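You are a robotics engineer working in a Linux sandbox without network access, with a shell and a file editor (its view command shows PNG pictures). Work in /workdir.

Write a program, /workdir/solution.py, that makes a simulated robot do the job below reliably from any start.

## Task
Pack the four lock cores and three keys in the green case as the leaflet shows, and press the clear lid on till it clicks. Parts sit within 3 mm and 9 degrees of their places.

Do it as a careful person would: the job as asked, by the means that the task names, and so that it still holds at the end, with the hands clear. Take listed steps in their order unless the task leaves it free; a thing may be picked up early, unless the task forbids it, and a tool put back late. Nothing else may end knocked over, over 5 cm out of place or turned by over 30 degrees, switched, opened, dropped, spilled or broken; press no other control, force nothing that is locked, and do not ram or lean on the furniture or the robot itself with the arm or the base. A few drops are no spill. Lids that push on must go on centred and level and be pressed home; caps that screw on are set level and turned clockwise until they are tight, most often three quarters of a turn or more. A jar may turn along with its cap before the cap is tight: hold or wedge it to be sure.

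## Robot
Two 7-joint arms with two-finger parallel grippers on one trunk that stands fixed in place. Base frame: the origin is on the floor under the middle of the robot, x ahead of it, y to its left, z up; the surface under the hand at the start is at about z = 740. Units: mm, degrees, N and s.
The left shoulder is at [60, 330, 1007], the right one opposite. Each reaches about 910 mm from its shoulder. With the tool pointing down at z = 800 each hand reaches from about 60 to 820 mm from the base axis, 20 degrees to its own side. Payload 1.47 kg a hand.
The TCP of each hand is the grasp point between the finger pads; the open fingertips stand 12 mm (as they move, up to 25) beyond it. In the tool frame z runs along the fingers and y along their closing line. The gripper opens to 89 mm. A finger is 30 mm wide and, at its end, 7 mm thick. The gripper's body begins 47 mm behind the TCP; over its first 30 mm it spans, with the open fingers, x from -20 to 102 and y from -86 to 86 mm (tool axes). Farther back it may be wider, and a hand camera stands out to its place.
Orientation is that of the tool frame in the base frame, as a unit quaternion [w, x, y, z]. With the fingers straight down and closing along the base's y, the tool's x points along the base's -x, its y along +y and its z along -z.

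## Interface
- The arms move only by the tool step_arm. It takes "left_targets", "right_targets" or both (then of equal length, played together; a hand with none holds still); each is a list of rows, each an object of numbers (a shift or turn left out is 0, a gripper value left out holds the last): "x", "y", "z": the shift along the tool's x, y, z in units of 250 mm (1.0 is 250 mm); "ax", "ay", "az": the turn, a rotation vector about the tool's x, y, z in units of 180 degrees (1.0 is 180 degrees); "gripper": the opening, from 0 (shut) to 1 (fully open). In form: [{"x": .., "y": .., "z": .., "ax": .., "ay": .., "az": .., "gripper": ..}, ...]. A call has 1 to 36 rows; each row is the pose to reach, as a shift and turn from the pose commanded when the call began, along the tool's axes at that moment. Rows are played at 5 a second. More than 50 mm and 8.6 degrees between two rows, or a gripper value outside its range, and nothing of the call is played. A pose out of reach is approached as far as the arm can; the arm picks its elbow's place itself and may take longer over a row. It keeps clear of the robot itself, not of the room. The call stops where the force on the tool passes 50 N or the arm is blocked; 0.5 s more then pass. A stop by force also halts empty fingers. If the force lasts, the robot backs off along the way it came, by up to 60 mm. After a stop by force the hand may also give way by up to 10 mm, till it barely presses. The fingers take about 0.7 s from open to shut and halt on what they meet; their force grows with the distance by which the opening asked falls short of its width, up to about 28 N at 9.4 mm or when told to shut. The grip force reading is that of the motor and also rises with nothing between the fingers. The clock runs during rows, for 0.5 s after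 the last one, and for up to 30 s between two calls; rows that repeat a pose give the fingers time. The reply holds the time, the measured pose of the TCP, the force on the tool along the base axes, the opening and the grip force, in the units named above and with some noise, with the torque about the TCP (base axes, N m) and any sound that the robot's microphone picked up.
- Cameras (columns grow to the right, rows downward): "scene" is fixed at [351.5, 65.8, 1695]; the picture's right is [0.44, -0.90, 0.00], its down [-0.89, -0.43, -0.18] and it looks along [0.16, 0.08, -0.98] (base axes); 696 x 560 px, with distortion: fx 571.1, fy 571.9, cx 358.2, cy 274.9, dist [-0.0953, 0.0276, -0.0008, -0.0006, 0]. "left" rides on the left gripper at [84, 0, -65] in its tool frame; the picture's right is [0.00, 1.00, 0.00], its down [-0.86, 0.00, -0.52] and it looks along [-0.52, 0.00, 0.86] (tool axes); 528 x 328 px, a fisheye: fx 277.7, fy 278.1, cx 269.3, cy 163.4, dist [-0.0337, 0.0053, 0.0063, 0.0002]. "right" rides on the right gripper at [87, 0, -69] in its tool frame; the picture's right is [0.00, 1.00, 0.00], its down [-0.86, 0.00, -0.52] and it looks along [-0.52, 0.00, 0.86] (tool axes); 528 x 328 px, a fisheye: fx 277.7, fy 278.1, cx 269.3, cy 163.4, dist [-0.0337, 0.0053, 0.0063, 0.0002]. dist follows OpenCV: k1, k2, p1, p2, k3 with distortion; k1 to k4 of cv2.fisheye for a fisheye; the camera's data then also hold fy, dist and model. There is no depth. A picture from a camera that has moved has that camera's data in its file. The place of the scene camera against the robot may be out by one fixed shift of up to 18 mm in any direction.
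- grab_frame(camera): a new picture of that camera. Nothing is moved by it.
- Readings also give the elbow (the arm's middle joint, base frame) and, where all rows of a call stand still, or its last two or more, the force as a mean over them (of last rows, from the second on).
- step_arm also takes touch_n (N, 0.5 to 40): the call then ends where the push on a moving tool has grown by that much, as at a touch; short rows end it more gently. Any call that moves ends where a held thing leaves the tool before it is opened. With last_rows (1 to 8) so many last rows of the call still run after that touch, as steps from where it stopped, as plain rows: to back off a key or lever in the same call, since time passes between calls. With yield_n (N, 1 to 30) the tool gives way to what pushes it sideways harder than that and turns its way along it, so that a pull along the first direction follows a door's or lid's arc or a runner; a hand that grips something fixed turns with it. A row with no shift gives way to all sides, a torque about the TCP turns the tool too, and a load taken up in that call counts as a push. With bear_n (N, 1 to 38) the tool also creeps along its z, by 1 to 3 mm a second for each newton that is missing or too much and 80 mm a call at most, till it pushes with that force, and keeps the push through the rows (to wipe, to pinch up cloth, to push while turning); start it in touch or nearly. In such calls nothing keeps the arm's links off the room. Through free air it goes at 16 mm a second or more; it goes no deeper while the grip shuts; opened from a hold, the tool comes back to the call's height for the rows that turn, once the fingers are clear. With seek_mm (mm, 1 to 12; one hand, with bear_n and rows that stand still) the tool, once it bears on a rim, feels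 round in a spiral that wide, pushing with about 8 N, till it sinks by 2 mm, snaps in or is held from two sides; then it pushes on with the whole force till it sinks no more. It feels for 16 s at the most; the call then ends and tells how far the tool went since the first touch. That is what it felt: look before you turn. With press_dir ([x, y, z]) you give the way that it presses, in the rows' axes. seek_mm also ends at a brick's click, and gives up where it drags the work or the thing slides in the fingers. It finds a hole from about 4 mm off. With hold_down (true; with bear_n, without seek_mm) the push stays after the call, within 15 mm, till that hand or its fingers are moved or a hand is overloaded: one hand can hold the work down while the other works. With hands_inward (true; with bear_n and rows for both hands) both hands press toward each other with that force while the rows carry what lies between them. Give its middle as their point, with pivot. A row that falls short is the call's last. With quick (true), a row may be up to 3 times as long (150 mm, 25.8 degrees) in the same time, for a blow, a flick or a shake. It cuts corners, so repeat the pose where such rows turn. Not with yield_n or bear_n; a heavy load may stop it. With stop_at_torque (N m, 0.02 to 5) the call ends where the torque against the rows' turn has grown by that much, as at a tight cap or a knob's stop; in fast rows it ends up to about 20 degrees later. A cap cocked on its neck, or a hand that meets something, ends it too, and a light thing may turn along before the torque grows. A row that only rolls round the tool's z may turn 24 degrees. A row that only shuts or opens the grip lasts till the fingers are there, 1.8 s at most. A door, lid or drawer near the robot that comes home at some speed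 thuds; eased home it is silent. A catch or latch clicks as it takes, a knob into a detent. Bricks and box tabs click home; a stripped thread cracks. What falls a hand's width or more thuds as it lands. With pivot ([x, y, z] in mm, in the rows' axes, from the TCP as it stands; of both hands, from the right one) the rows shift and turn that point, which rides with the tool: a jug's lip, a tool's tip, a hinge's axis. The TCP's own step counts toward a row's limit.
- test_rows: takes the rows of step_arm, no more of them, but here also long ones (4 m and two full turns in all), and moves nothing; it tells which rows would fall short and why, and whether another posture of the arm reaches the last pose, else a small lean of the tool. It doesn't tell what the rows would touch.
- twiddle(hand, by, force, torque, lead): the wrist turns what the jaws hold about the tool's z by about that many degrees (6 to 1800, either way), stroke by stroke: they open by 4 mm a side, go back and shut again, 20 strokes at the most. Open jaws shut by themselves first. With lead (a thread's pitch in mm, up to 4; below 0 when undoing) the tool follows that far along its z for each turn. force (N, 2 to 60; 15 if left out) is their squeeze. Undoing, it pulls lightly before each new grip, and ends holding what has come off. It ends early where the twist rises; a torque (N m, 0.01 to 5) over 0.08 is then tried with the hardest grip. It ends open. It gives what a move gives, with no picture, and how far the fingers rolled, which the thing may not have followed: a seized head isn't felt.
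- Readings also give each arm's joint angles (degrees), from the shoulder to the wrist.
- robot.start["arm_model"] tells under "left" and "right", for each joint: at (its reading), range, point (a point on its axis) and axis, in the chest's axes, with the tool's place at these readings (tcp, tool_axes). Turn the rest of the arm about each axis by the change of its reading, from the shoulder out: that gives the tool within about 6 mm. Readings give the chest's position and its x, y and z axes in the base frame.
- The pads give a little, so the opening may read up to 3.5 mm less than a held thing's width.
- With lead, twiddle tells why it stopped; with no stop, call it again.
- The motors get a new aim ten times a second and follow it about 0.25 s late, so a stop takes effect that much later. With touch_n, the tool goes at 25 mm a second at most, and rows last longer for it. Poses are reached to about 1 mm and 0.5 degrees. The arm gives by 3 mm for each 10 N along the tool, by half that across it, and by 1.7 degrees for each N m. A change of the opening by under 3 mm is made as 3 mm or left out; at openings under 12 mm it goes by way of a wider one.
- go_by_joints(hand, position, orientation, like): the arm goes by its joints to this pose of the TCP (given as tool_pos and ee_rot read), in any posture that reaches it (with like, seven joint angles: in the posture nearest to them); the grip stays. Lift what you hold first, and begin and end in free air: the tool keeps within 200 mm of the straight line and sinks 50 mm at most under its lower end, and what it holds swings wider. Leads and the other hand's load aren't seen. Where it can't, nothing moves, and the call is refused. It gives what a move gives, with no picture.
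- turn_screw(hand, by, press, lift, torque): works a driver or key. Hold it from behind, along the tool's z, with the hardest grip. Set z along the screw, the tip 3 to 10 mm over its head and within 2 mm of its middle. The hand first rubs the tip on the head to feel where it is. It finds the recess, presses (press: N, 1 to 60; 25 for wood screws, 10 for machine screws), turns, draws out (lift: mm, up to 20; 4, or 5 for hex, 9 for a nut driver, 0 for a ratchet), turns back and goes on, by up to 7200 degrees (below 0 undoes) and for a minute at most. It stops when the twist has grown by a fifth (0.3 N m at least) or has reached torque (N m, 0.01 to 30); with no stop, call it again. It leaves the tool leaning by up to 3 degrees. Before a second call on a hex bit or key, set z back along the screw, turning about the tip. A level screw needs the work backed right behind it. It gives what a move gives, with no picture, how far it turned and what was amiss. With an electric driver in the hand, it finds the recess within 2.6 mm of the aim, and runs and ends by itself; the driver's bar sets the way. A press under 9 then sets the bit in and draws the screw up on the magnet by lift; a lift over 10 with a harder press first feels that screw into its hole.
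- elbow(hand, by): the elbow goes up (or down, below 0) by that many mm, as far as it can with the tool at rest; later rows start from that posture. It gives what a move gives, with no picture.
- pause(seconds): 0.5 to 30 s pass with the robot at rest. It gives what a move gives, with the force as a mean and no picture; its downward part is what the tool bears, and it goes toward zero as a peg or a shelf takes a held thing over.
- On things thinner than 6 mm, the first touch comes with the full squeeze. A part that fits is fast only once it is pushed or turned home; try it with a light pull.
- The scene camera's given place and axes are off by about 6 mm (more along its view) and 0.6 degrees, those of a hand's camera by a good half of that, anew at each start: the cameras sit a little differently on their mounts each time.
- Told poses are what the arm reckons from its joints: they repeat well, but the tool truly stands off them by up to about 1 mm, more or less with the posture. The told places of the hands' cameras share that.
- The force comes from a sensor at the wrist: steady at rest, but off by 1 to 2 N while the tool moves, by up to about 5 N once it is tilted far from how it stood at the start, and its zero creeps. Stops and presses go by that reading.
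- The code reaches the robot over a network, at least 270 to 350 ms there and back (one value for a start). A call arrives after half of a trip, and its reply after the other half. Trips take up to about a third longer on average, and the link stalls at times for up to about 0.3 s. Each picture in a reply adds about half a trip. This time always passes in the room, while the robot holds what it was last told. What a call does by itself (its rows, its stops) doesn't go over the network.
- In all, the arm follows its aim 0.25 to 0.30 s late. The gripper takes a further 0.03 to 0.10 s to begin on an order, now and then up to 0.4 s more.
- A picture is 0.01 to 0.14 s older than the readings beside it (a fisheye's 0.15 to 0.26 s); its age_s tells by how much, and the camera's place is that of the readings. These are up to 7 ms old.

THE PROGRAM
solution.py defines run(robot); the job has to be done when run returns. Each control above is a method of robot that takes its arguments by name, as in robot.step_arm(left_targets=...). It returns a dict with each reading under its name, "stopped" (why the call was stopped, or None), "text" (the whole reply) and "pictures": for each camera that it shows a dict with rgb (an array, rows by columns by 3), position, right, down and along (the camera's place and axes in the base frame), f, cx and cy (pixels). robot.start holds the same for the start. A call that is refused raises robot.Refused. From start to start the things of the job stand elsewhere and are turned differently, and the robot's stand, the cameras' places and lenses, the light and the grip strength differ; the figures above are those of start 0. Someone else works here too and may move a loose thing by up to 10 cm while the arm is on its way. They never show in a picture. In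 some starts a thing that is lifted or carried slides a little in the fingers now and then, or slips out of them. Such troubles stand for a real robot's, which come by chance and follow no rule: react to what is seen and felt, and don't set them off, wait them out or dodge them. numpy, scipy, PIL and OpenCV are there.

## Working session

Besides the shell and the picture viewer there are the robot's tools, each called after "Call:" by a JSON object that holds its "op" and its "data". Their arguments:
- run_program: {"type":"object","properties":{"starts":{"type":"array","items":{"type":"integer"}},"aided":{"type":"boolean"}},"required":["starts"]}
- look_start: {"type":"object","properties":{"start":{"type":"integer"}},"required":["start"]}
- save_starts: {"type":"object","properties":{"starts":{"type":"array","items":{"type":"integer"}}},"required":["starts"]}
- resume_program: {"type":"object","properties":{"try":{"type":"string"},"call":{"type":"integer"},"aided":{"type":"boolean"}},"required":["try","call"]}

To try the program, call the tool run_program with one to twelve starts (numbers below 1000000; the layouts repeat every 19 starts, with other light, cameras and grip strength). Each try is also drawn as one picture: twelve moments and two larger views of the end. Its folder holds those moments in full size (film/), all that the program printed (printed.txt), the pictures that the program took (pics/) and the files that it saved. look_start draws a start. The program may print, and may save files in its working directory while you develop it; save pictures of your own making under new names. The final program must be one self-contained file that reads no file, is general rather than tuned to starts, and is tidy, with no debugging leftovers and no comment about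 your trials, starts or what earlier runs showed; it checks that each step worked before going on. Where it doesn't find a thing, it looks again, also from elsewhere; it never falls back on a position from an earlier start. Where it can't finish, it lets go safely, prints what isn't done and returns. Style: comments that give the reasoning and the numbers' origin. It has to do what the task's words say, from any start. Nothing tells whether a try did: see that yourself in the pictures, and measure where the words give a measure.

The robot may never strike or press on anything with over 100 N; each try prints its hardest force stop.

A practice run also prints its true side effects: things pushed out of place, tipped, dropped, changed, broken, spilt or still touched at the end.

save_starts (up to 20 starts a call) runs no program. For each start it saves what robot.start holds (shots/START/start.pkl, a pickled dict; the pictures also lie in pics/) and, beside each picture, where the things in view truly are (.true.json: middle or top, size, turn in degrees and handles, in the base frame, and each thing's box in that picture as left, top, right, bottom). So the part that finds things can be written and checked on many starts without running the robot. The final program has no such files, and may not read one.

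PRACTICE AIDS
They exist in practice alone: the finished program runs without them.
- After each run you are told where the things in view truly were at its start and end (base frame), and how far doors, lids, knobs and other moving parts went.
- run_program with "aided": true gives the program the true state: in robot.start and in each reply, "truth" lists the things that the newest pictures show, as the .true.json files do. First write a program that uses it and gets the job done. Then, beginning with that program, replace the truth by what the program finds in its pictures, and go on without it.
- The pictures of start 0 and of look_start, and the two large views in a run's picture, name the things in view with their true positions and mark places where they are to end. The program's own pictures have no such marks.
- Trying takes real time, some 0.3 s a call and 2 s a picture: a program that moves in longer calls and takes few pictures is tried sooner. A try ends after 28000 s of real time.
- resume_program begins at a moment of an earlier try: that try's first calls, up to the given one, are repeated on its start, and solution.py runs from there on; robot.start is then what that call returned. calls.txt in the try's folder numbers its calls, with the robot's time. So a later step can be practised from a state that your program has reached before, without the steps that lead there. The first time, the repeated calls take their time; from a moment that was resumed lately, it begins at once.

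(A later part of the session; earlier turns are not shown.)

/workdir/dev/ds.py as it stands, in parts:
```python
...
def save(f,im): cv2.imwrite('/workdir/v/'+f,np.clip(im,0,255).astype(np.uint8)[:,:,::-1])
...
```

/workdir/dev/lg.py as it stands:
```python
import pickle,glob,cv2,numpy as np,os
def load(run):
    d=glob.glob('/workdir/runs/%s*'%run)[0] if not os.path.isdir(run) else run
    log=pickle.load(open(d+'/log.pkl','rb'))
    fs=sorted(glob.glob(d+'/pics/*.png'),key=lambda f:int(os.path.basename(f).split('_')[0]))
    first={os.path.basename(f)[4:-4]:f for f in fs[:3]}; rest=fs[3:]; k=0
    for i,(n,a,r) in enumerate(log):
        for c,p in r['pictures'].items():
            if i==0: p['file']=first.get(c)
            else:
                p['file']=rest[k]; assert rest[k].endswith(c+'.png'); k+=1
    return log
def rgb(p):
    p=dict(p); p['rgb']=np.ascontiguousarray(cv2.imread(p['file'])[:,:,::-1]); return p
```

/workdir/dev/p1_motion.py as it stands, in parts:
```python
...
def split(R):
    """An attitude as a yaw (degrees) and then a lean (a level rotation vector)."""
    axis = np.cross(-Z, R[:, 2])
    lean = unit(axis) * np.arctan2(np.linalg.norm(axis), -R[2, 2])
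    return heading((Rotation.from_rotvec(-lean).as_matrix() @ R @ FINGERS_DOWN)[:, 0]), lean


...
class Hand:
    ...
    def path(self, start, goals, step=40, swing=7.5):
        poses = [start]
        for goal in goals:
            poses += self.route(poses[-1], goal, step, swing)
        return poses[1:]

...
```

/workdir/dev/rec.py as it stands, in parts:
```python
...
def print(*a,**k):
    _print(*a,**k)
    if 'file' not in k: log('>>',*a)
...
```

View /workdir/runs/026_start204/film.png

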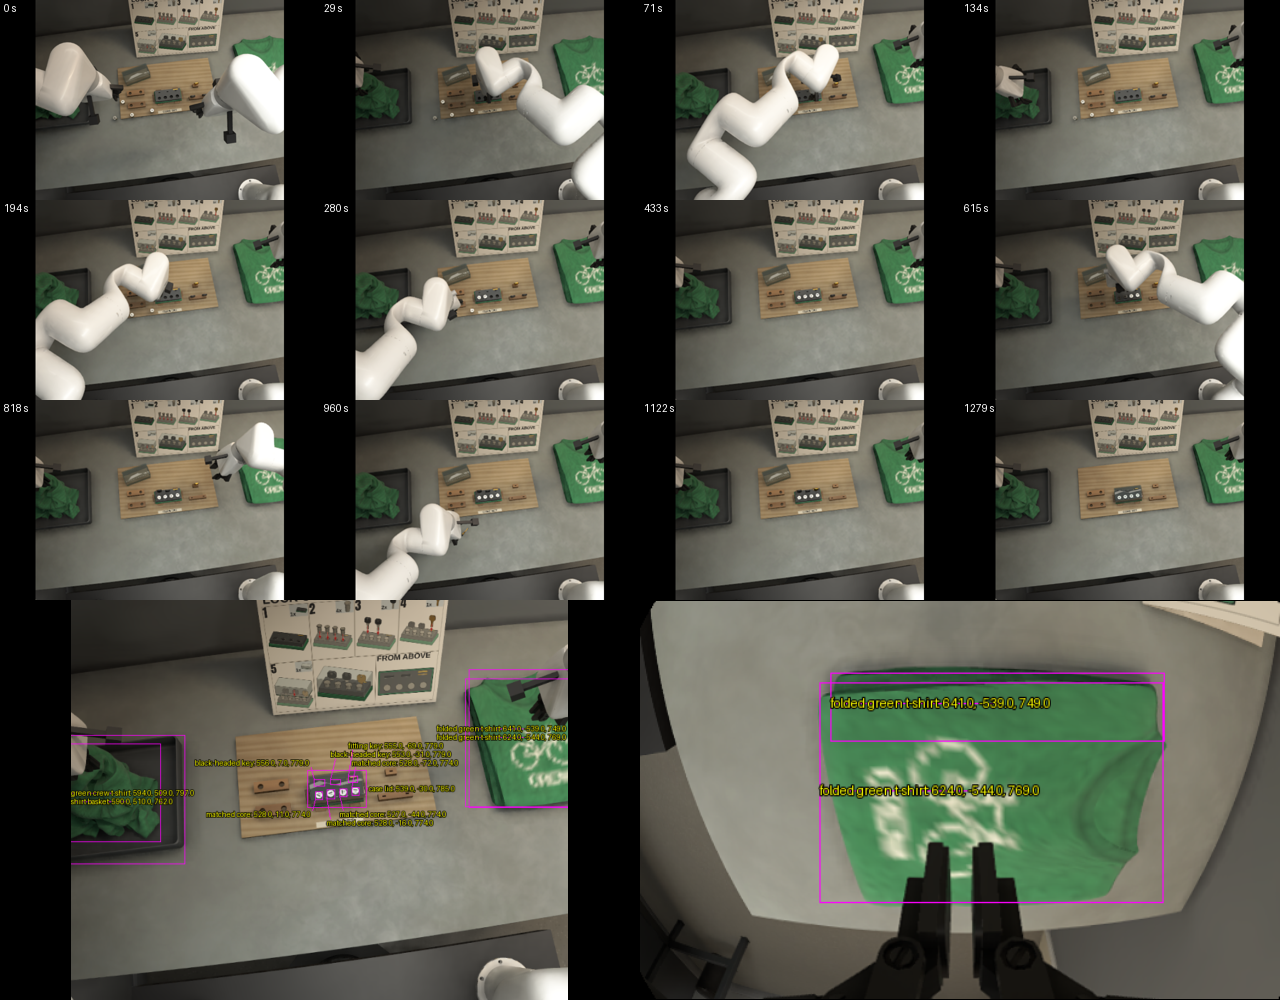

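Call:
{"op": "run_program", "data": {"starts": [206,207,208,209,210,211,212]}}

```text
start 206: the program ran to its end; ended at 8110 s after 4965 calls; force stops 0; side effects: none; picture: runs/027_start206/film.png
truly, at the start (base frame, mm): matched core middle [538.0, -71.0, 762.0], turned 3.0 degrees; matched core middle [496.0, 122.0, 753.0], turned -161.0 degrees; matched core middle [597.0, 317.0, 753.0], turned 1.0 degrees; matched core middle [535.0, 293.0, 753.0], turned -27.0 degrees; black-headed key middle [564.0, -90.0, 773.0], turned -90.0 degrees; black-headed key middle [564.0, -145.0, 773.0], turned -90.0 degrees; fitting key middle [624.0, -117.0, 773.0], turned -90.0 degrees; case lid middle [761.0, 92.0, 772.0], turned 92.0 degrees; folded green t-shirt middle [674.0, -494.0, 769.0], turned -89.0 degrees; core case middle [590.0, 20.0, 762.0], turned -90.0 degrees; folded green t-shirt middle [691.0, -489.0, 749.0], turned -91.0 degrees; core set kit board middle [640.0, 20.0, 751.0], turned -90.0 degrees
truly, at the end (base frame, mm): matched core middle [578.0, -22.0, 774.0], turned -40.0 degrees; matched core middle [579.0, 6.0, 774.0], turned -169.0 degrees; matched core middle [579.0, 62.0, 774.0], turned -34.0 degrees; matched core middle [579.0, 34.0, 774.0], turned -56.0 degrees; black-headed key middle [605.0, 59.0, 779.0], turned -91.0 degrees; black-headed key middle [606.0, 20.0, 779.0], turned -90.0 degrees; fitting key middle [606.0, -17.0, 779.0], turned 90.0 degrees; case lid middle [785.0, 101.0, 770.0], turned 90.0 degrees; green crew t-shirt middle [644.0, 559.0, 797.0], its own corners (two of the hem, then the upper outer ends) [[552.0, 595.0, 746.0], [591.0, 565.0, 745.0], [536.0, 470.0, 754.0], [555.0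, 530.0, 745.0]], the middle of its top edge [682.0, 554.0, 841.0], 11% lying open; folded green t-shirt middle [674.0, -494.0, 769.0], turned -89.0 degrees; folded green t-shirt middle [691.0, -489.0, 749.0], turned -91.0 degrees; shirt basket middle [640.0, 560.0, 762.0], turned 90.0 degrees
the right arm was stopped on its way (stopped in row 3 (right hand): the held thing left the tool; the commanded pose is now the measured one); trying again
the right arm was stopped on its way (stopped in row 4 (right hand): the held thing left the tool; the commanded pose is now the measured one); trying again
the left arm was stopped on its way (stopped in row 14 (left hand): the held thing left the tool; the commanded pose is now the measured one); trying again
the right arm was stopped on its way (stopped in row 4 (right hand): the held thing left the tool; the commanded pose is now the measured one); trying again
the fingers met something on the way to the brass key; trying again
the brass key seems to have been moved; trying again
the brass key seems to have been moved; trying again
the left arm was stopped on its way (stopped in row 4 (left hand): the held thing left the tool; the commanded pose is now the measured one); trying again
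the lid is not home in its seat; trying again
a lid is nowhere to be seen; trying again
the lid is not where it was; trying again
a lid is nowhere to be seen; trying again
the grip on the lid reads 0.0 mm; trying again
the lid seems to have been moved; trying again
the grip on the lid reads 0.0 mm; trying again
the grip on the lid reads 0.0 mm; trying again
the grip on the lid reads 0.0 mm; trying again
the lid seems to have been moved; trying again
the lid is not where it was; trying again
the grip on the lid reads 0.0 mm; trying again
a lid is nowhere to be seen; trying again
the lid is not where it was; trying again
a lid is nowhere to be seen; trying again
the grip on the lid reads 0.0 mm; trying again
the grip on the lid reads 0.0 mm; trying again
a lid is nowhere to be seen; trying again
a lid is nowhere to be seen; trying again
a lid is nowhere to be seen; trying again
a lid is nowhere to be seen; trying again
the grip on the lid reads 0.0 mm; trying again
Stopped: gave up on a lid. Not done: lid.

start 207: the program ran to its end; ended at 599 s after 386 calls; force stops 0; side effects: none; picture: runs/027_start207/film.png
truly, at the start (base frame, mm): matched core middle [623.0, 268.0, 753.0], turned 175.0 degrees; matched core middle [492.0, 135.0, 762.0], turned -112.0 degrees; matched core middle [445.0, 3.0, 753.0], turned -5.0 degrees; matched core middle [550.0, -92.0, 762.0], turned 5.0 degrees; black-headed key middle [514.0, -90.0, 773.0], turned -90.0 degrees; black-headed key middle [514.0, -145.0, 773.0], turned -90.0 degrees; fitting key middle [574.0, -117.0, 773.0], turned -90.0 degrees; case lid middle [699.0, 125.0, 772.0], turned 85.0 degrees; core case middle [540.0, 20.0, 762.0], turned -90.0 degrees; core set kit board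 middle [590.0, 20.0, 751.0], turned -90.0 degrees; green crew t-shirt middle [594.0, 559.0, 797.0], its own corners (two of the hem, then the upper outer ends) [[502.0, 595.0, 746.0], [541.0, 565.0, 745.0], [486.0, 470.0, 754.0], [505.0, 530.0, 745.0]], the middle of its top edge [632.0, 554.0, 841.0], 11% lying open; shirt basket middle [590.0, 560.0, 762.0], turned 90.0 degrees
truly, at the end (base frame, mm): matched core middle [529.0, 62.0, 774.0], turned 140.0 degrees; matched core middle [528.0, 33.0, 774.0], turned -125.0 degrees; matched core middle [528.0, 7.0, 774.0], turned -10.0 degrees; matched core middle [528.0, -23.0, 774.0], turned -57.0 degrees; black-headed key middle [556.0, 58.0, 779.0], turned -91.0 degrees; black-headed key middle [555.0, 20.0, 779.0], turned -90.0 degrees; fitting key middle [554.0, -18.0, 779.0], turned -90.0 degrees; case lid middle [540.0, 20.0, 785.0], turned 90.0 degrees; green crew t-shirt middle [594.0, 559.0, 797.0], its own corners (two of the hem, then the upper outer ends) [[502.0, 595.0, 746.0], [541.0, 565.0, 745.0], [486.0, 470.0, 754.0], [505.0, 530.0, 745.0]], the middle of its top edge [632.0, 554.0, 841.0], 11% lying open; folded green t-shirt middle [624.0, -494.0, 769.0], turned -89.0 degrees; folded green t-shirt middle [641.0, -489.0, 749.0], turned -91.0 degrees; shirt basket middle [590.0, 560.0, 762.0], turned 90.0 degrees
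The cores and keys are packed and the lid has clicked.

start 208: the program ran to its end; ended at 606 s after 389 calls; force stops 0; side effects: none; picture: runs/027_start208/film.png
truly, at the start (base frame, mm): matched core middle [514.0, 3.0, 762.0], turned -16.0 degrees; matched core middle [627.0, 179.0, 753.0], turned 163.0 degrees; matched core middle [536.0, -110.0, 762.0], turned -31.0 degrees; matched core middle [518.0, -44.0, 762.0], turned 40.0 degrees; black-headed key middle [564.0, -190.0, 773.0], turned -90.0 degrees; black-headed key middle [564.0, -245.0, 773.0], turned -90.0 degrees; fitting key middle [624.0, -217.0, 773.0], turned -90.0 degrees; case lid middle [734.0, -161.0, 772.0], turned -76.0 degrees; core case middle [590.0, -80.0, 762.0], turned -90.0 degrees; core set kit board middle [640.0, -80.0, 751.0], turned -90.0 degrees; green crew t-shirt middle [644.0, 459.0, 797.0], its own corners (two of the hem, then the upper outer ends) [[552.0, 495.0, 746.0], [591.0, 465.0, 745.0], [536.0, 370.0, 754.0], [555.0, 430.0, 745.0]], the middle of its top edge [682.0, 454.0, 841.0], 11% lying open
truly, at the end (base frame, mm): matched core middle [577.0, -65.0, 774.0], turned -13.0 degrees; matched core middle [577.0, -37.0, 774.0], turned 143.0 degrees; matched core middle [576.0, -122.0, 774.0], turned -101.0 degrees; matched core middle [577.0, -93.0, 774.0], turned 35.0 degrees; black-headed key middle [605.0, -41.0, 779.0], turned -90.0 degrees; black-headed key middle [603.0, -79.0, 779.0], turned -90.0 degrees; fitting key middle [603.0, -117.0, 779.0], turned -90.0 degrees; case lid middle [589.0, -79.0, 785.0], turned -90.0 degrees; green crew t-shirt middle [644.0, 459.0, 797.0], its own corners (two of the hem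, then the upper outer ends) [[552.0, 495.0, 746.0], [591.0, 465.0, 745.0], [536.0, 370.0, 754.0], [555.0, 430.0, 745.0]], the middle of its top edge [682.0, 454.0, 841.0], 11% lying open; shirt basket middle [640.0, 460.0, 762.0], turned 90.0 degrees; folded green t-shirt middle [674.0, -594.0, 769.0], turned -89.0 degrees; folded green t-shirt middle [691.0, -589.0, 749.0], turned -91.0 degrees; core case middle [589.0, -79.0, 762.0], turned -90.0 degrees; core set kit board middle [639.0, -80.0, 751.0], turned -90.0 degrees
The cores and keys are packed and the lid has clicked.

start 209: the program ran to its end; ended at 923 s after 584 calls; force stops 0; side effects: none; picture: runs/027_start209/film.png
truly, at the start (base frame, mm): matched core middle [477.0, 283.0, 762.0], turned 47.0 degrees; matched core middle [467.0, 228.0, 762.0], turned 121.0 degrees; matched core middle [551.0, 319.0, 747.0], turned -3.0 degrees; matched core middle [483.0, 90.0, 762.0], turned -57.0 degrees; black-headed key middle [514.0, -40.0, 773.0], turned -90.0 degrees; black-headed key middle [514.0, -95.0, 773.0], turned -90.0 degrees; fitting key middle [574.0, -67.0, 773.0], turned -90.0 degrees; case lid middle [643.0, 25.0, 772.0], turned -89.0 degrees; core case middle [540.0, 70.0, 762.0], turned -90.0 degrees; core set kit board middle [590.0, 70.0, 751.0], turned -90.0 degrees; green crew t-shirt middle [594.0, 609.0, 797.0], its own corners (two of the hem, then the upper outer ends) [[502.0, 645.0, 746.0], [541.0, 615.0, 745.0], [486.0, 520.0, 754.0], [505.0, 580.0, 745.0]], the middle of its top edge [632.0, 604.0, 841.0], 11% lying open
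truly, at the end (base frame, mm): matched core middle [529.0, 112.0, 774.0], turned 28.0 degrees; matched core middle [528.0, 85.0, 774.0], turned 102.0 degrees; matched core middle [528.0, 28.0, 774.0], turned -13.0 degrees; matched core middle [529.0, 56.0, 774.0], turned -121.0 degrees; black-headed key middle [556.0, 110.0, 779.0], turned -90.0 degrees; black-headed key middle [555.0, 71.0, 779.0], turned -90.0 degrees; fitting key middle [555.0, 32.0, 779.0], turned -90.0 degrees; case lid middle [541.0, 71.0, 785.0], turned -90.0 degrees; folded green t-shirt middle [624.0, -444.0, 769.0], turned -89.0 degrees; folded green t-shirt middle [641.0, -439.0, 749.0], turned -91.0 degrees; green crew t-shirt middle [594.0, 609.0, 797.0], its own corners (two of the hem, then the upper outer ends) [[502.0, 645.0, 746.0], [541.0, 615.0, 745.0], [486.0, 520.0, 754.0], [505.0, 580.0, 745.0]], the middle of its top edge [632.0, 604.0, 841.0], 11% lying open; shirt basket middle [590.0, 610.0, 762.0], turned 90.0 degrees; core case middle [541.0, 71.0, 762.0], turned -90.0 degrees; core set kit board middle [590.0, 70.0, 751.0], turned -90.0 degrees
the left arm was stopped on its way (stopped in row 4 (left hand): the held thing left the tool; the commanded pose is now the measured one); trying again
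the lid seems to have been moved; trying again
The cores and keys are packed and the lid has clicked.

start 210: the program ran to its end; ended at 943 s after 606 calls; force stops 0; side effects: none; picture: runs/027_start210/film.png
truly, at the start (base frame, mm): matched core middle [500.0, 263.0, 753.0], turned -137.0 degrees; matched core middle [605.0, 274.0, 753.0], turned 62.0 degrees; matched core middle [504.0, 223.0, 753.0], turned -69.0 degrees; matched core middle [586.0, 187.0, 762.0], turned -63.0 degrees; black-headed key middle [564.0, -140.0, 773.0], turned -90.0 degrees; black-headed key middle [564.0, -195.0, 773.0], turned -90.0 degrees; fitting key middle [624.0, -167.0, 773.0], turned -90.0 degrees; case lid middle [686.0, -23.0, 772.0], turned -80.0 degrees; core case middle [590.0, -30.0, 762.0], turned -90.0 degrees; core set kit board middle [640.0, -30.0, 751.0], turned -90.0 degrees
truly, at the end (base frame, mm): matched core middle [579.0, -15.0, 774.0], turned -168.0 degrees; matched core middle [579.0, 13.0, 774.0], turned 34.0 degrees; matched core middle [578.0, -44.0, 774.0], turned -101.0 degrees; matched core middle [579.0, -71.0, 774.0], turned -78.0 degrees; black-headed key middle [605.0, 9.0, 779.0], turned -90.0 degrees; black-headed key middle [604.0, -30.0, 779.0], turned -90.0 degrees; fitting key middle [606.0, -67.0, 779.0], turned -90.0 degrees; case lid middle [590.0, -29.0, 785.0], turned -90.0 degrees; green crew t-shirt middle [644.0, 509.0, 797.0], its own corners (two of the hem, then the upper outer ends) [[552.0, 545.0, 746.0], [591.0, 515.0, 745.0], [536.0, 420.0, 754.0], [555.0, 480.0, 745.0]], the middle of its top edge [682.0, 504.0, 841.0], 11% lying open; shirt basket middle [640.0, 510.0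, 762.0], turned 90.0 degrees; folded green t-shirt middle [674.0, -544.0, 769.0], turned -89.0 degrees; folded green t-shirt middle [691.0, -539.0, 749.0], turned -91.0 degrees
the right arm was stopped on its way (stopped in row 4 (right hand): the held thing left the tool; the commanded pose is now the measured one); trying again
the brass key seems to have been moved; trying again
the brass key seems to have been moved; trying again
The cores and keys are packed and the lid has clicked.

start 211: the program ran to its end; ended at 696 s after 429 calls; force stops 0; side effects: none; picture: runs/027_start211/film.png
truly, at the start (base frame, mm): matched core middle [532.0, -19.0, 762.0], turned -50.0 degrees; matched core middle [489.0, -168.0, 747.0], turned -95.0 degrees; matched core middle [693.0, 187.0, 753.0], turned 120.0 degrees; matched core middle [518.0, -94.0, 762.0], turned -39.0 degrees; black-headed key middle [564.0, -190.0, 773.0], turned -90.0 degrees; black-headed key middle [564.0, -245.0, 773.0], turned -90.0 degrees; fitting key middle [624.0, -217.0, 773.0], turned -90.0 degrees; case lid middle [716.0, 64.0, 772.0], turned -82.0 degrees; core case middle [590.0, -80.0, 762.0], turned -90.0 degrees; core set kit board middle [640.0, -80.0, 751.0], turned -90.0 degrees; green crew t-shirt middle [644.0, 459.0, 797.0], its own corners (two of the hem, then the upper outer ends) [[552.0, 495.0, 746.0], [591.0, 465.0, 745.0], [536.0, 370.0, 754.0], [555.0, 430.0, 745.0]], the middle of its top edge [682.0, 454.0, 841.0], 11% lying open; shirt basket middle [640.0, 460.0, 762.0], turned 90.0 degrees
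truly, at the end (base frame, mm): matched core middle [578.0, -67.0, 774.0], turned -101.0 degrees; matched core middle [577.0, -123.0, 774.0], turned -146.0 degrees; matched core middle [578.0, -39.0, 774.0], turned 104.0 degrees; matched core middle [578.0, -95.0, 774.0], turned -35.0 degrees; black-headed key middle [604.0, -42.0, 779.0], turned -90.0 degrees; black-headed key middle [604.0, -80.0, 779.0], turned -90.0 degrees; fitting key middle [604.0, -119.0, 779.0], turned -90.0 degrees; case lid middle [590.0, -80.0, 785.0], turned -90.0 degrees; green crew t-shirt middle [644.0, 459.0, 797.0], its own corners (two of the hem, then the upper outer ends) [[552.0, 495.0, 746.0], [591.0, 465.0, 745.0], [536.0, 370.0, 754.0], [555.0, 430.0, 745.0]], the middle of its top edge [682.0, 454.0, 841.0], 11% lying open; shirt basket middle [640.0, 460.0, 762.0], turned 90.0 degrees; folded green t-shirt middle [674.0, -594.0, 769.0], turned -89.0 degrees; folded green t-shirt middle [691.0, -589.0, 749.0], turned -91.0 degrees; core case middle [590.0, -80.0, 762.0], turned -90.0 degrees; core set kit board middle [639.0, -80.0, 751.0], turned -90.0 degrees
The cores and keys are packed and the lid has clicked.

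start 212: the program ran to its end; ended at 740 s after 456 calls; force stops 0; side effects: none; picture: runs/027_start212/film.png
truly, at the start (base frame, mm): matched core middle [478.0, 217.0, 753.0], turned -21.0 degrees; matched core middle [522.0, -233.0, 762.0], turned -48.0 degrees; matched core middle [527.0, 228.0, 753.0], turned -33.0 degrees; matched core middle [469.0, -28.0, 762.0], turned 42.0 degrees; black-headed key middle [514.0, -140.0, 773.0], turned -90.0 degrees; black-headed key middle [514.0, -195.0, 773.0], turned -90.0 degrees; fitting key middle [574.0, -167.0, 773.0], turned -90.0 degrees; case lid middle [617.0, -12.0, 772.0], turned 95.0 degrees; core case middle [540.0, -30.0, 762.0], turned -90.0 degrees; core set kit board middle [590.0, -30.0, 751.0], turned -90.0 degrees; green crew t-shirt middle [594.0, 509.0, 797.0], its own corners (two of the hem, then the upper outer ends) [[502.0, 545.0, 746.0], [541.0, 515.0, 745.0], [486.0, 420.0, 754.0], [505.0, 480.0, 745.0]], the middle of its top edge [632.0, 504.0, 841.0], 11% lying open
truly, at the end (base frame, mm): matched core middle [529.0, -16.0, 774.0], turned -46.0 degrees; matched core middle [529.0, -72.0, 774.0], turned -34.0 degrees; matched core middle [528.0, 13.0, 774.0], turned -51.0 degrees; matched core middle [529.0, -44.0, 774.0], turned 40.0 degrees; black-headed key middle [555.0, 9.0, 779.0], turned -90.0 degrees; black-headed key middle [557.0, -30.0, 779.0], turned -90.0 degrees; fitting key middle [557.0, -68.0, 779.0], turned -90.0 degrees; case lid middle [541.0, -30.0, 785.0], turned 90.0 degrees; folded green t-shirt middle [624.0, -544.0, 769.0], turned -89.0 degrees; shirt basket middle [590.0, 510.0, 762.0], turned 90.0 degrees; folded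 green t-shirt middle [641.0, -539.0, 749.0], turned -91.0 degrees
the lock core seems to have been moved; trying again
The cores and keys are packed and the lid has clicked.
```

```bash
cd /workdir/runs/027_start206; wc -l calls.txt; ls pics | wc -l; ls film; grep -n "held thing" calls.txt | cut -c1-220; head -3 calls.txt | cut -c1-200
```

```text
4965 calls.txt
2100
00_0s.png
01_92s.png
02_359s.png
03_767s.png
04_1165s.png
05_1798s.png
06_2761s.png
07_3423s.png
08_4229s.png
09_5195s.png
10_6730s.png
11_8110s.png
1 2.4 s go_by_joints
2 5.3 s go_by_joints
3 5.7 s grab_frame
```

View /workdir/runs/027_start206/film.png

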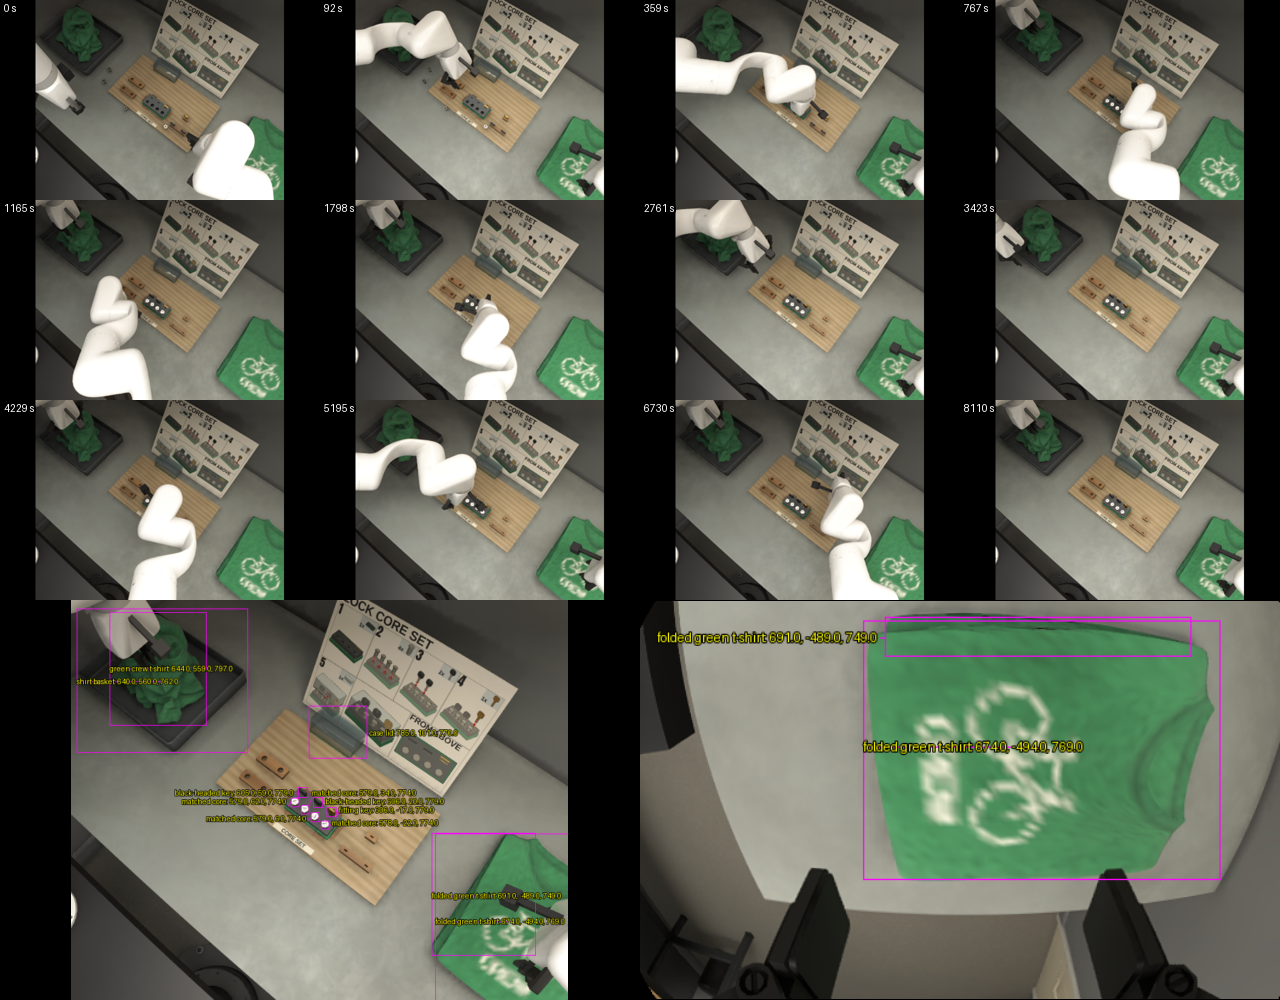

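```bash
cd /workdir/runs/027_start206; ls pics | sed -n '1,6p'; cat pics/$(ls pics | grep json | sed -n 20p); echo; cat /workdir/dev/rp.py; awk '$2>1330 && $2<1800' calls.txt | awk '{print $1":"$2":"substr($4,1,4)}' | tr '\n' ' ' | cut -c1-5000
```

```text
000_left.json
000_left.png
000_right.json
000_right.png
000_scene.json
000_scene.png
{"position": [610.0, 146.8, 1018.1], "right": [-1.0, -0.0029, 0.0035], "down": [-0.0021, 0.9812, 0.1928], "along": [-0.004, 0.1928, -0.9812], "f": 277.7, "cx": 269.3, "cy": 163.4, "fy": 278.1, "dist": [-0.0337, 0.0053, 0.0063, 0.0002], "model": "fisheye", "age_s": 0.204}
# helpers to rebuild views and room from a logged run of the full program
from ds import *
def att(p):
    y,l=split(p.R); return (int(round(y)),int(round(np.degrees(np.linalg.norm(l)))),int(round(np.degrees(np.arcsin(-p.R[2,0])))))
def log(*a): print(*a)
class Run:
    def __init__(s,name):
        s.L=L=lg.load(name); s.shots=[]; last=L[0][2]
        for i,(n,a,r) in enumerate(L):
            if n!='grab_frame':
                if 'left_tool_pos' in r: last=r
                continue
            c=a['camera']
            if c!='scene': s.shots.append(dict(i=i,tag=r['tag'],cam=c,pic=r['pictures'][c],truth=r.get('truth'),tool=toolpose(last,c),opening=last[c+'_gripper_width']))
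        class R: start=L[0][2]
        s.hands={k:Hand(R,k) for k in('left','right')}
        f='/workdir/dev/cache_%s.pkl'%name.split('/')[-1]
        if __import__('os').path.exists(f): cal=pickle.load(open(f,'rb'))
        else:
            cal={}; board=find_board([View(lg.rgb([r for n,a,r in L if n=='grab_frame'][0]['pictures']['scene']))]); g=board@Pose((-50,0,27))
            for k in('right','left'):
                sh=[x for x in s.shots if x['cam']==k and 'calibrate' in x['tag']][:5]; g=spot_case(view(sh[0]),g,60)
                m,g=calibrate([view(x) for x in sh[1:]],g); cal[k]=(m.fix.p,m.fix.R,m.cast,g.p,g.R)
            pickle.dump(cal,open(f,'wb'))
        for k,v in cal.items(): s.hands[k].mount=Mount(Pose(*v[:2]),v[2]); s.hands[k].case=Pose(*v[3:])
        s.room=Room(s.hands['left'].case)
    def view(s,x):
        if isinstance(x,int): x=[y for y in s.shots if y['i']==x][0]
        v=view(x,s.hands[x['cam']].mount); v.shot=x; return v
    def views(s,a,b,tag=None): return [s.view(x) for x in s.shots if a<=x['i']<=b and (tag is None or tag in x['tag'])]
798:1330.3:step 799:1331.7:paus 800:1332.1:grab 801:1334.2:step 802:1336.6:step 803:1337.7:step 804:1339.1:paus 805:1340.4:step 806:1342.1:step 807:1342.4:test 808:1345.9:step 809:1347.3:paus 810:1347.7:grab 811:1349.0:step 812:1351.8:step 813:1353.1:paus 814:1354.2:step 815:1359.5:step 816:1360.8:step 817:1362.1:step 818:1363.3:step 819:1363.8:test 820:1366.0:step 821:1368.1:step 822:1370.5:step 823:1371.7:step 824:1372.9:step 825:1374.6:step 826:1375.0:test 827:1376.5:step 828:1378.7:step 829:1380.9:step 830:1382.1:step 831:1383.4:step 832:1384.7:step 833:1385.2:test 834:1386.5:step 835:1388.5:step 836:1391.1:step 837:1392.3:step 838:1393.6:step 839:1394.9:step 840:1395.3:test 841:1397.0:step 842:1399.0:step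 843:1401.4:step 844:1402.7:step 845:1404.0:step 846:1405.0:step 847:1405.4:test 848:1406.8:step 849:1408.9:step 850:1411.0:step 851:1412.3:step 852:1413.6:step 853:1414.9:step 854:1415.4:test 855:1416.8:step 856:1419.0:step 857:1421.3:step 858:1422.5:step 859:1423.8:step 860:1425.1:step 861:1425.5:test 862:1427.0:step 863:1429.0:step 864:1431.4:step 865:1432.7:step 866:1433.9:step 867:1434.6:test 868:1436.3:step 869:1436.7:test 870:1438.6:step 871:1440.0:paus 872:1440.3:grab 873:1440.9:test 874:1443.5:step 875:1444.9:paus 876:1445.3:grab 877:1446.8:test 878:1447.3:test 879:1448.8:step 880:1450.1:paus 881:1450.5:grab 882:1453.8:step 883:1455.3:paus 884:1457.3:step 885:1459.3:step 886:1460.7:paus 887:1462.0:step 888:1463.7:step 889:1464.1:test 890:1469.2:step 891:1470.6:paus 892:1470.9:grab 893:1472.8:elbo 894:1473.1:test 895:1479.6:step 896:1480.9:paus 897:1481.3:grab 898:1481.8:test 899:1484.4:step 900:1485.8:paus 901:1486.2:grab 902:1487.8:elbo 903:1488.2:test 904:1490.2:step 905:1491.5:paus 906:1491.9:grab 907:1500.8:step 908:1501.2:test 909:1504.3:step 910:1505.6:paus 911:1506.1:grab 912:1506.6:test 913:1510.3:step 914:1511.7:paus 915:1512.1:grab 916:1512.6:test 917:1515.0:step 918:1516.4:paus 919:1516.8:grab 920:1517.3:test 921:1519.5:step 922:1520.9:paus 923:1521.2:grab 924:1530.3:test 925:1532.6:step 926:1534.0:paus 927:1534.3:grab 928:1534.8:test 929:1537.7:step 930:1539.0:paus 931:1539.4:grab 932:1539.9:test 933:1542.8:step 934:1544.2:paus 935:1544.5:grab 936:1545.0:test 937:1546.9:step 938:1548.3:paus 939:1548.7:grab 940:1552.5:step 941:1552.9:test 942:1555.9:step 943:1557.3:paus 944:1557.8:grab 945:1558.3:test 946:1559.8:step 947:1561.1:paus 948:1561.5:grab 949:1562.0:test 950:1563.5:step 951:1564.9:paus 952:1565.3:grab 953:1565.8:test 954:1567.3:step 955:1568.7:paus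 956:1569.0:grab 957:1569.5:test 958:1571.8:step 959:1573.5:step 960:1573.9:test 961:1577.2:step 962:1578.5:paus 963:1578.9:grab 964:1579.4:test 965:1580.9:step 966:1582.2:paus 967:1582.6:grab 968:1583.1:test 969:1584.6:step 970:1586.0:paus 971:1586.3:grab 972:1586.8:test 973:1588.3:step 974:1589.7:paus 975:1590.0:grab 976:1621.7:step 977:1622.1:test 978:1624.8:step 979:1626.2:paus 980:1626.5:grab 981:1627.1:test 982:1630.1:step 983:1631.4:paus 984:1631.8:grab 985:1632.3:test 986:1635.2:step 987:1636.5:paus 988:1636.9:grab 989:1637.4:test 990:1639.8:step 991:1641.2:paus 992:1641.6:grab 993:1644.1:test 994:1648.1:step 995:1650.6:go_b 996:1652.1:step 997:1652.4:test 998:1655.9:step 999:1657.2:paus 1000:1657.7:grab 1001:1658.2:test 1002:1661.2:step 1003:1662.6:paus 1004:1663.0:grab 1005:1663.5:test 1006:1666.0:step 1007:1667.3:paus 1008:1667.7:grab 1009:1668.2:test 1010:1670.0:step 1011:1671.4:paus 1012:1671.8:grab 1013:1674.3:test 1014:1676.3:step 1015:1677.7:paus 1016:1678.1:grab 1017:1678.6:test 1018:1680.8:step 1019:1682.2:paus 1020:1682.6:grab 1021:1683.1:test 1022:1686.3:step 1023:1687.7:paus 1024:1688.0:grab 1025:1688.6:test 1026:1690.4:step 1027:1691.8:paus 1028:1692.1:grab 1029:1696.0:step 1030:1696.4:test 1031:1698.2:step 1032:1699.5:paus 1033:1699.9:grab 1034:1700.5:test 1035:1702.1:step 1036:1703.5:paus 1037:1703.8:grab 1038:1704.4:test 1039:1706.1:step 1040:1707.5:paus 1041:1707.8:grab 1042:1708.4:test 1043:1710.0:step 1044:1711.3:paus 1045:1711.7:grab 1046:1712.2:test 1047:1714.5:step 1048:1716.3:step 1049:1716.7:test 1050:1720.3:step 1051:1721.7:paus 1052:1722.0:grab 1053:1722.6:test 1054:1724.8:step 1055:1726.1:paus 1056:1726.5:grab 1057:1727.0:test 1058:1728.7:step 1059:1730.0:paus 1060:1730.4:grab 1061:1730.9:test 1062:1732.5:step 1063:1733.9:paus 1064:1734.3:grab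 1065:1766.7:step 1066:1767.1:test 1067:1770.5:step 1068:1771.9:paus 1069:1772.2:grab 1070:1772.8:test 1071:1774.9:step 1072:1776.2:paus 1073:1776.6:grab 1074:1777.1:test 1075:1779.2:step 1076:1780.5:paus 1077:1780.9:grab 1078:1781.4:test 1079:1783.2:step 1080:1784.6:paus 1081:1785.0:grab 1082:1787.6:test 1083:1789.7:step 1084:1791.0:paus 1085:1791.4:grab 1086:1792.0:test 1087:1794.2:step 1088:1795.5:paus 1089:1796.0:grab 1090:1797.3:elbo 1091:1797.7:test 1092:1799.6:step 
```

```bash
cd /workdir/runs/027_start206; python3 - <<'E'
import glob,json,os
import numpy as np
from PIL import Image,ImageDraw
calls=[l.split() for l in open('calls.txt')]
grabs=[int(c[0]) for c in calls if c[3]=='grab_frame']
pics=sorted([p for p in glob.glob('pics/*.png') if not os.path.basename(p).startswith('000')],key=lambda p:int(os.path.basename(p).split('_')[0]))
print(len(grabs),len(pics),pics[:3])
m=dict(zip(grabs,pics))
sel=[g for g in grabs if 870<=g<=940]
W=Image.new('RGB',(528*3,328*((len(sel)+2)//3)))
for k,g in enumerate(sel):
    im=Image.open(m[g]).convert('RGB'); ImageDraw.Draw(im).text((5,5),f'{g} {m[g]}',fill='yellow'); W.paste(im,(528*(k%3),328*(k//3)))
W.save('/workdir/dev/v206.png'); print(sel)
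E
sed -n 1,40p /workdir/dev/ds.py
```

```text
1047 1047 ['pics/004_scene.png', 'pics/008_right.png', 'pics/013_right.png']
[872, 876, 881, 892, 897, 901, 906, 911, 915, 919, 923, 927, 931, 935, 939]
import lg,glob,pickle,numpy as np,cv2,sys,time
src=''.join(open('/workdir/dev/'+f).read() for f in sorted(__import__('os').listdir('/workdir/dev')) if f[0]=='p' and f[1].isdigit() and f.endswith('.py'))
exec(compile(src,'sol','exec'))
RUNS=sorted(glob.glob('/workdir/runs/00[789]_start*'),key=lambda s:int(s.split('start')[1]))+['/workdir/runs/006_start28']
def toolpose(r,side):
    w,x,y,z=r[side+'_ee_rot']; return Pose(r[side+'_tool_pos'],Rotation.from_quat([x,y,z,w]).as_matrix())
def shots(run):
    L=lg.load(run); out=[]; last=L[0][2]; truth=[]
    for n,a,r in L:
        truth+=r.get('truth',[])
        if n!='grab_frame': last=r; continue
        c=a['camera']; s=dict(tag=r['tag'],cam=c,pic=r['pictures'][c],truth=r.get('truth'))
        if c!='scene': s.update(tool=toolpose(last,c),opening=last[c+'_gripper_width'])
        out.append(s)
    T=[]
    for t in truth:
        if not any(u['name']==t['name'] and np.linalg.norm(np.array(u['centre'])-t['centre'])<6 for u in T): T.append(t)
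    return out,T
def view(s,fix=None):
    return View(lg.rgb(s['pic']),fix or Mount(Pose(),np.ones(3)),s.get('tool'),s.get('opening'))
def get(T,n): return [t for t in T if n in t['name']]
def save(f,im): cv2.imwrite('/workdir/v/'+f,np.clip(im,0,255).astype(np.uint8)[:,:,::-1])
def tile(ims,cols):
    h=max(i.shape[0] for i in ims); w=max(i.shape[1] for i in ims)
    W=np.zeros((h*((len(ims)+cols-1)//cols),w*cols,3),np.float32)
    for j,i in enumerate(ims): W[j//cols*h:j//cols*h+i.shape[0],j%cols*w:j%cols*w+i.shape[1]]=i
    return W
def fixes(run):
    f=pickle.load(open('/workdir/dev/fix.pkl','rb'))[run]; return {k:Pose(*v) if len(v)==2 else Mount(Pose(*v[:2]),v[2]) for k,v in f.items()}
```

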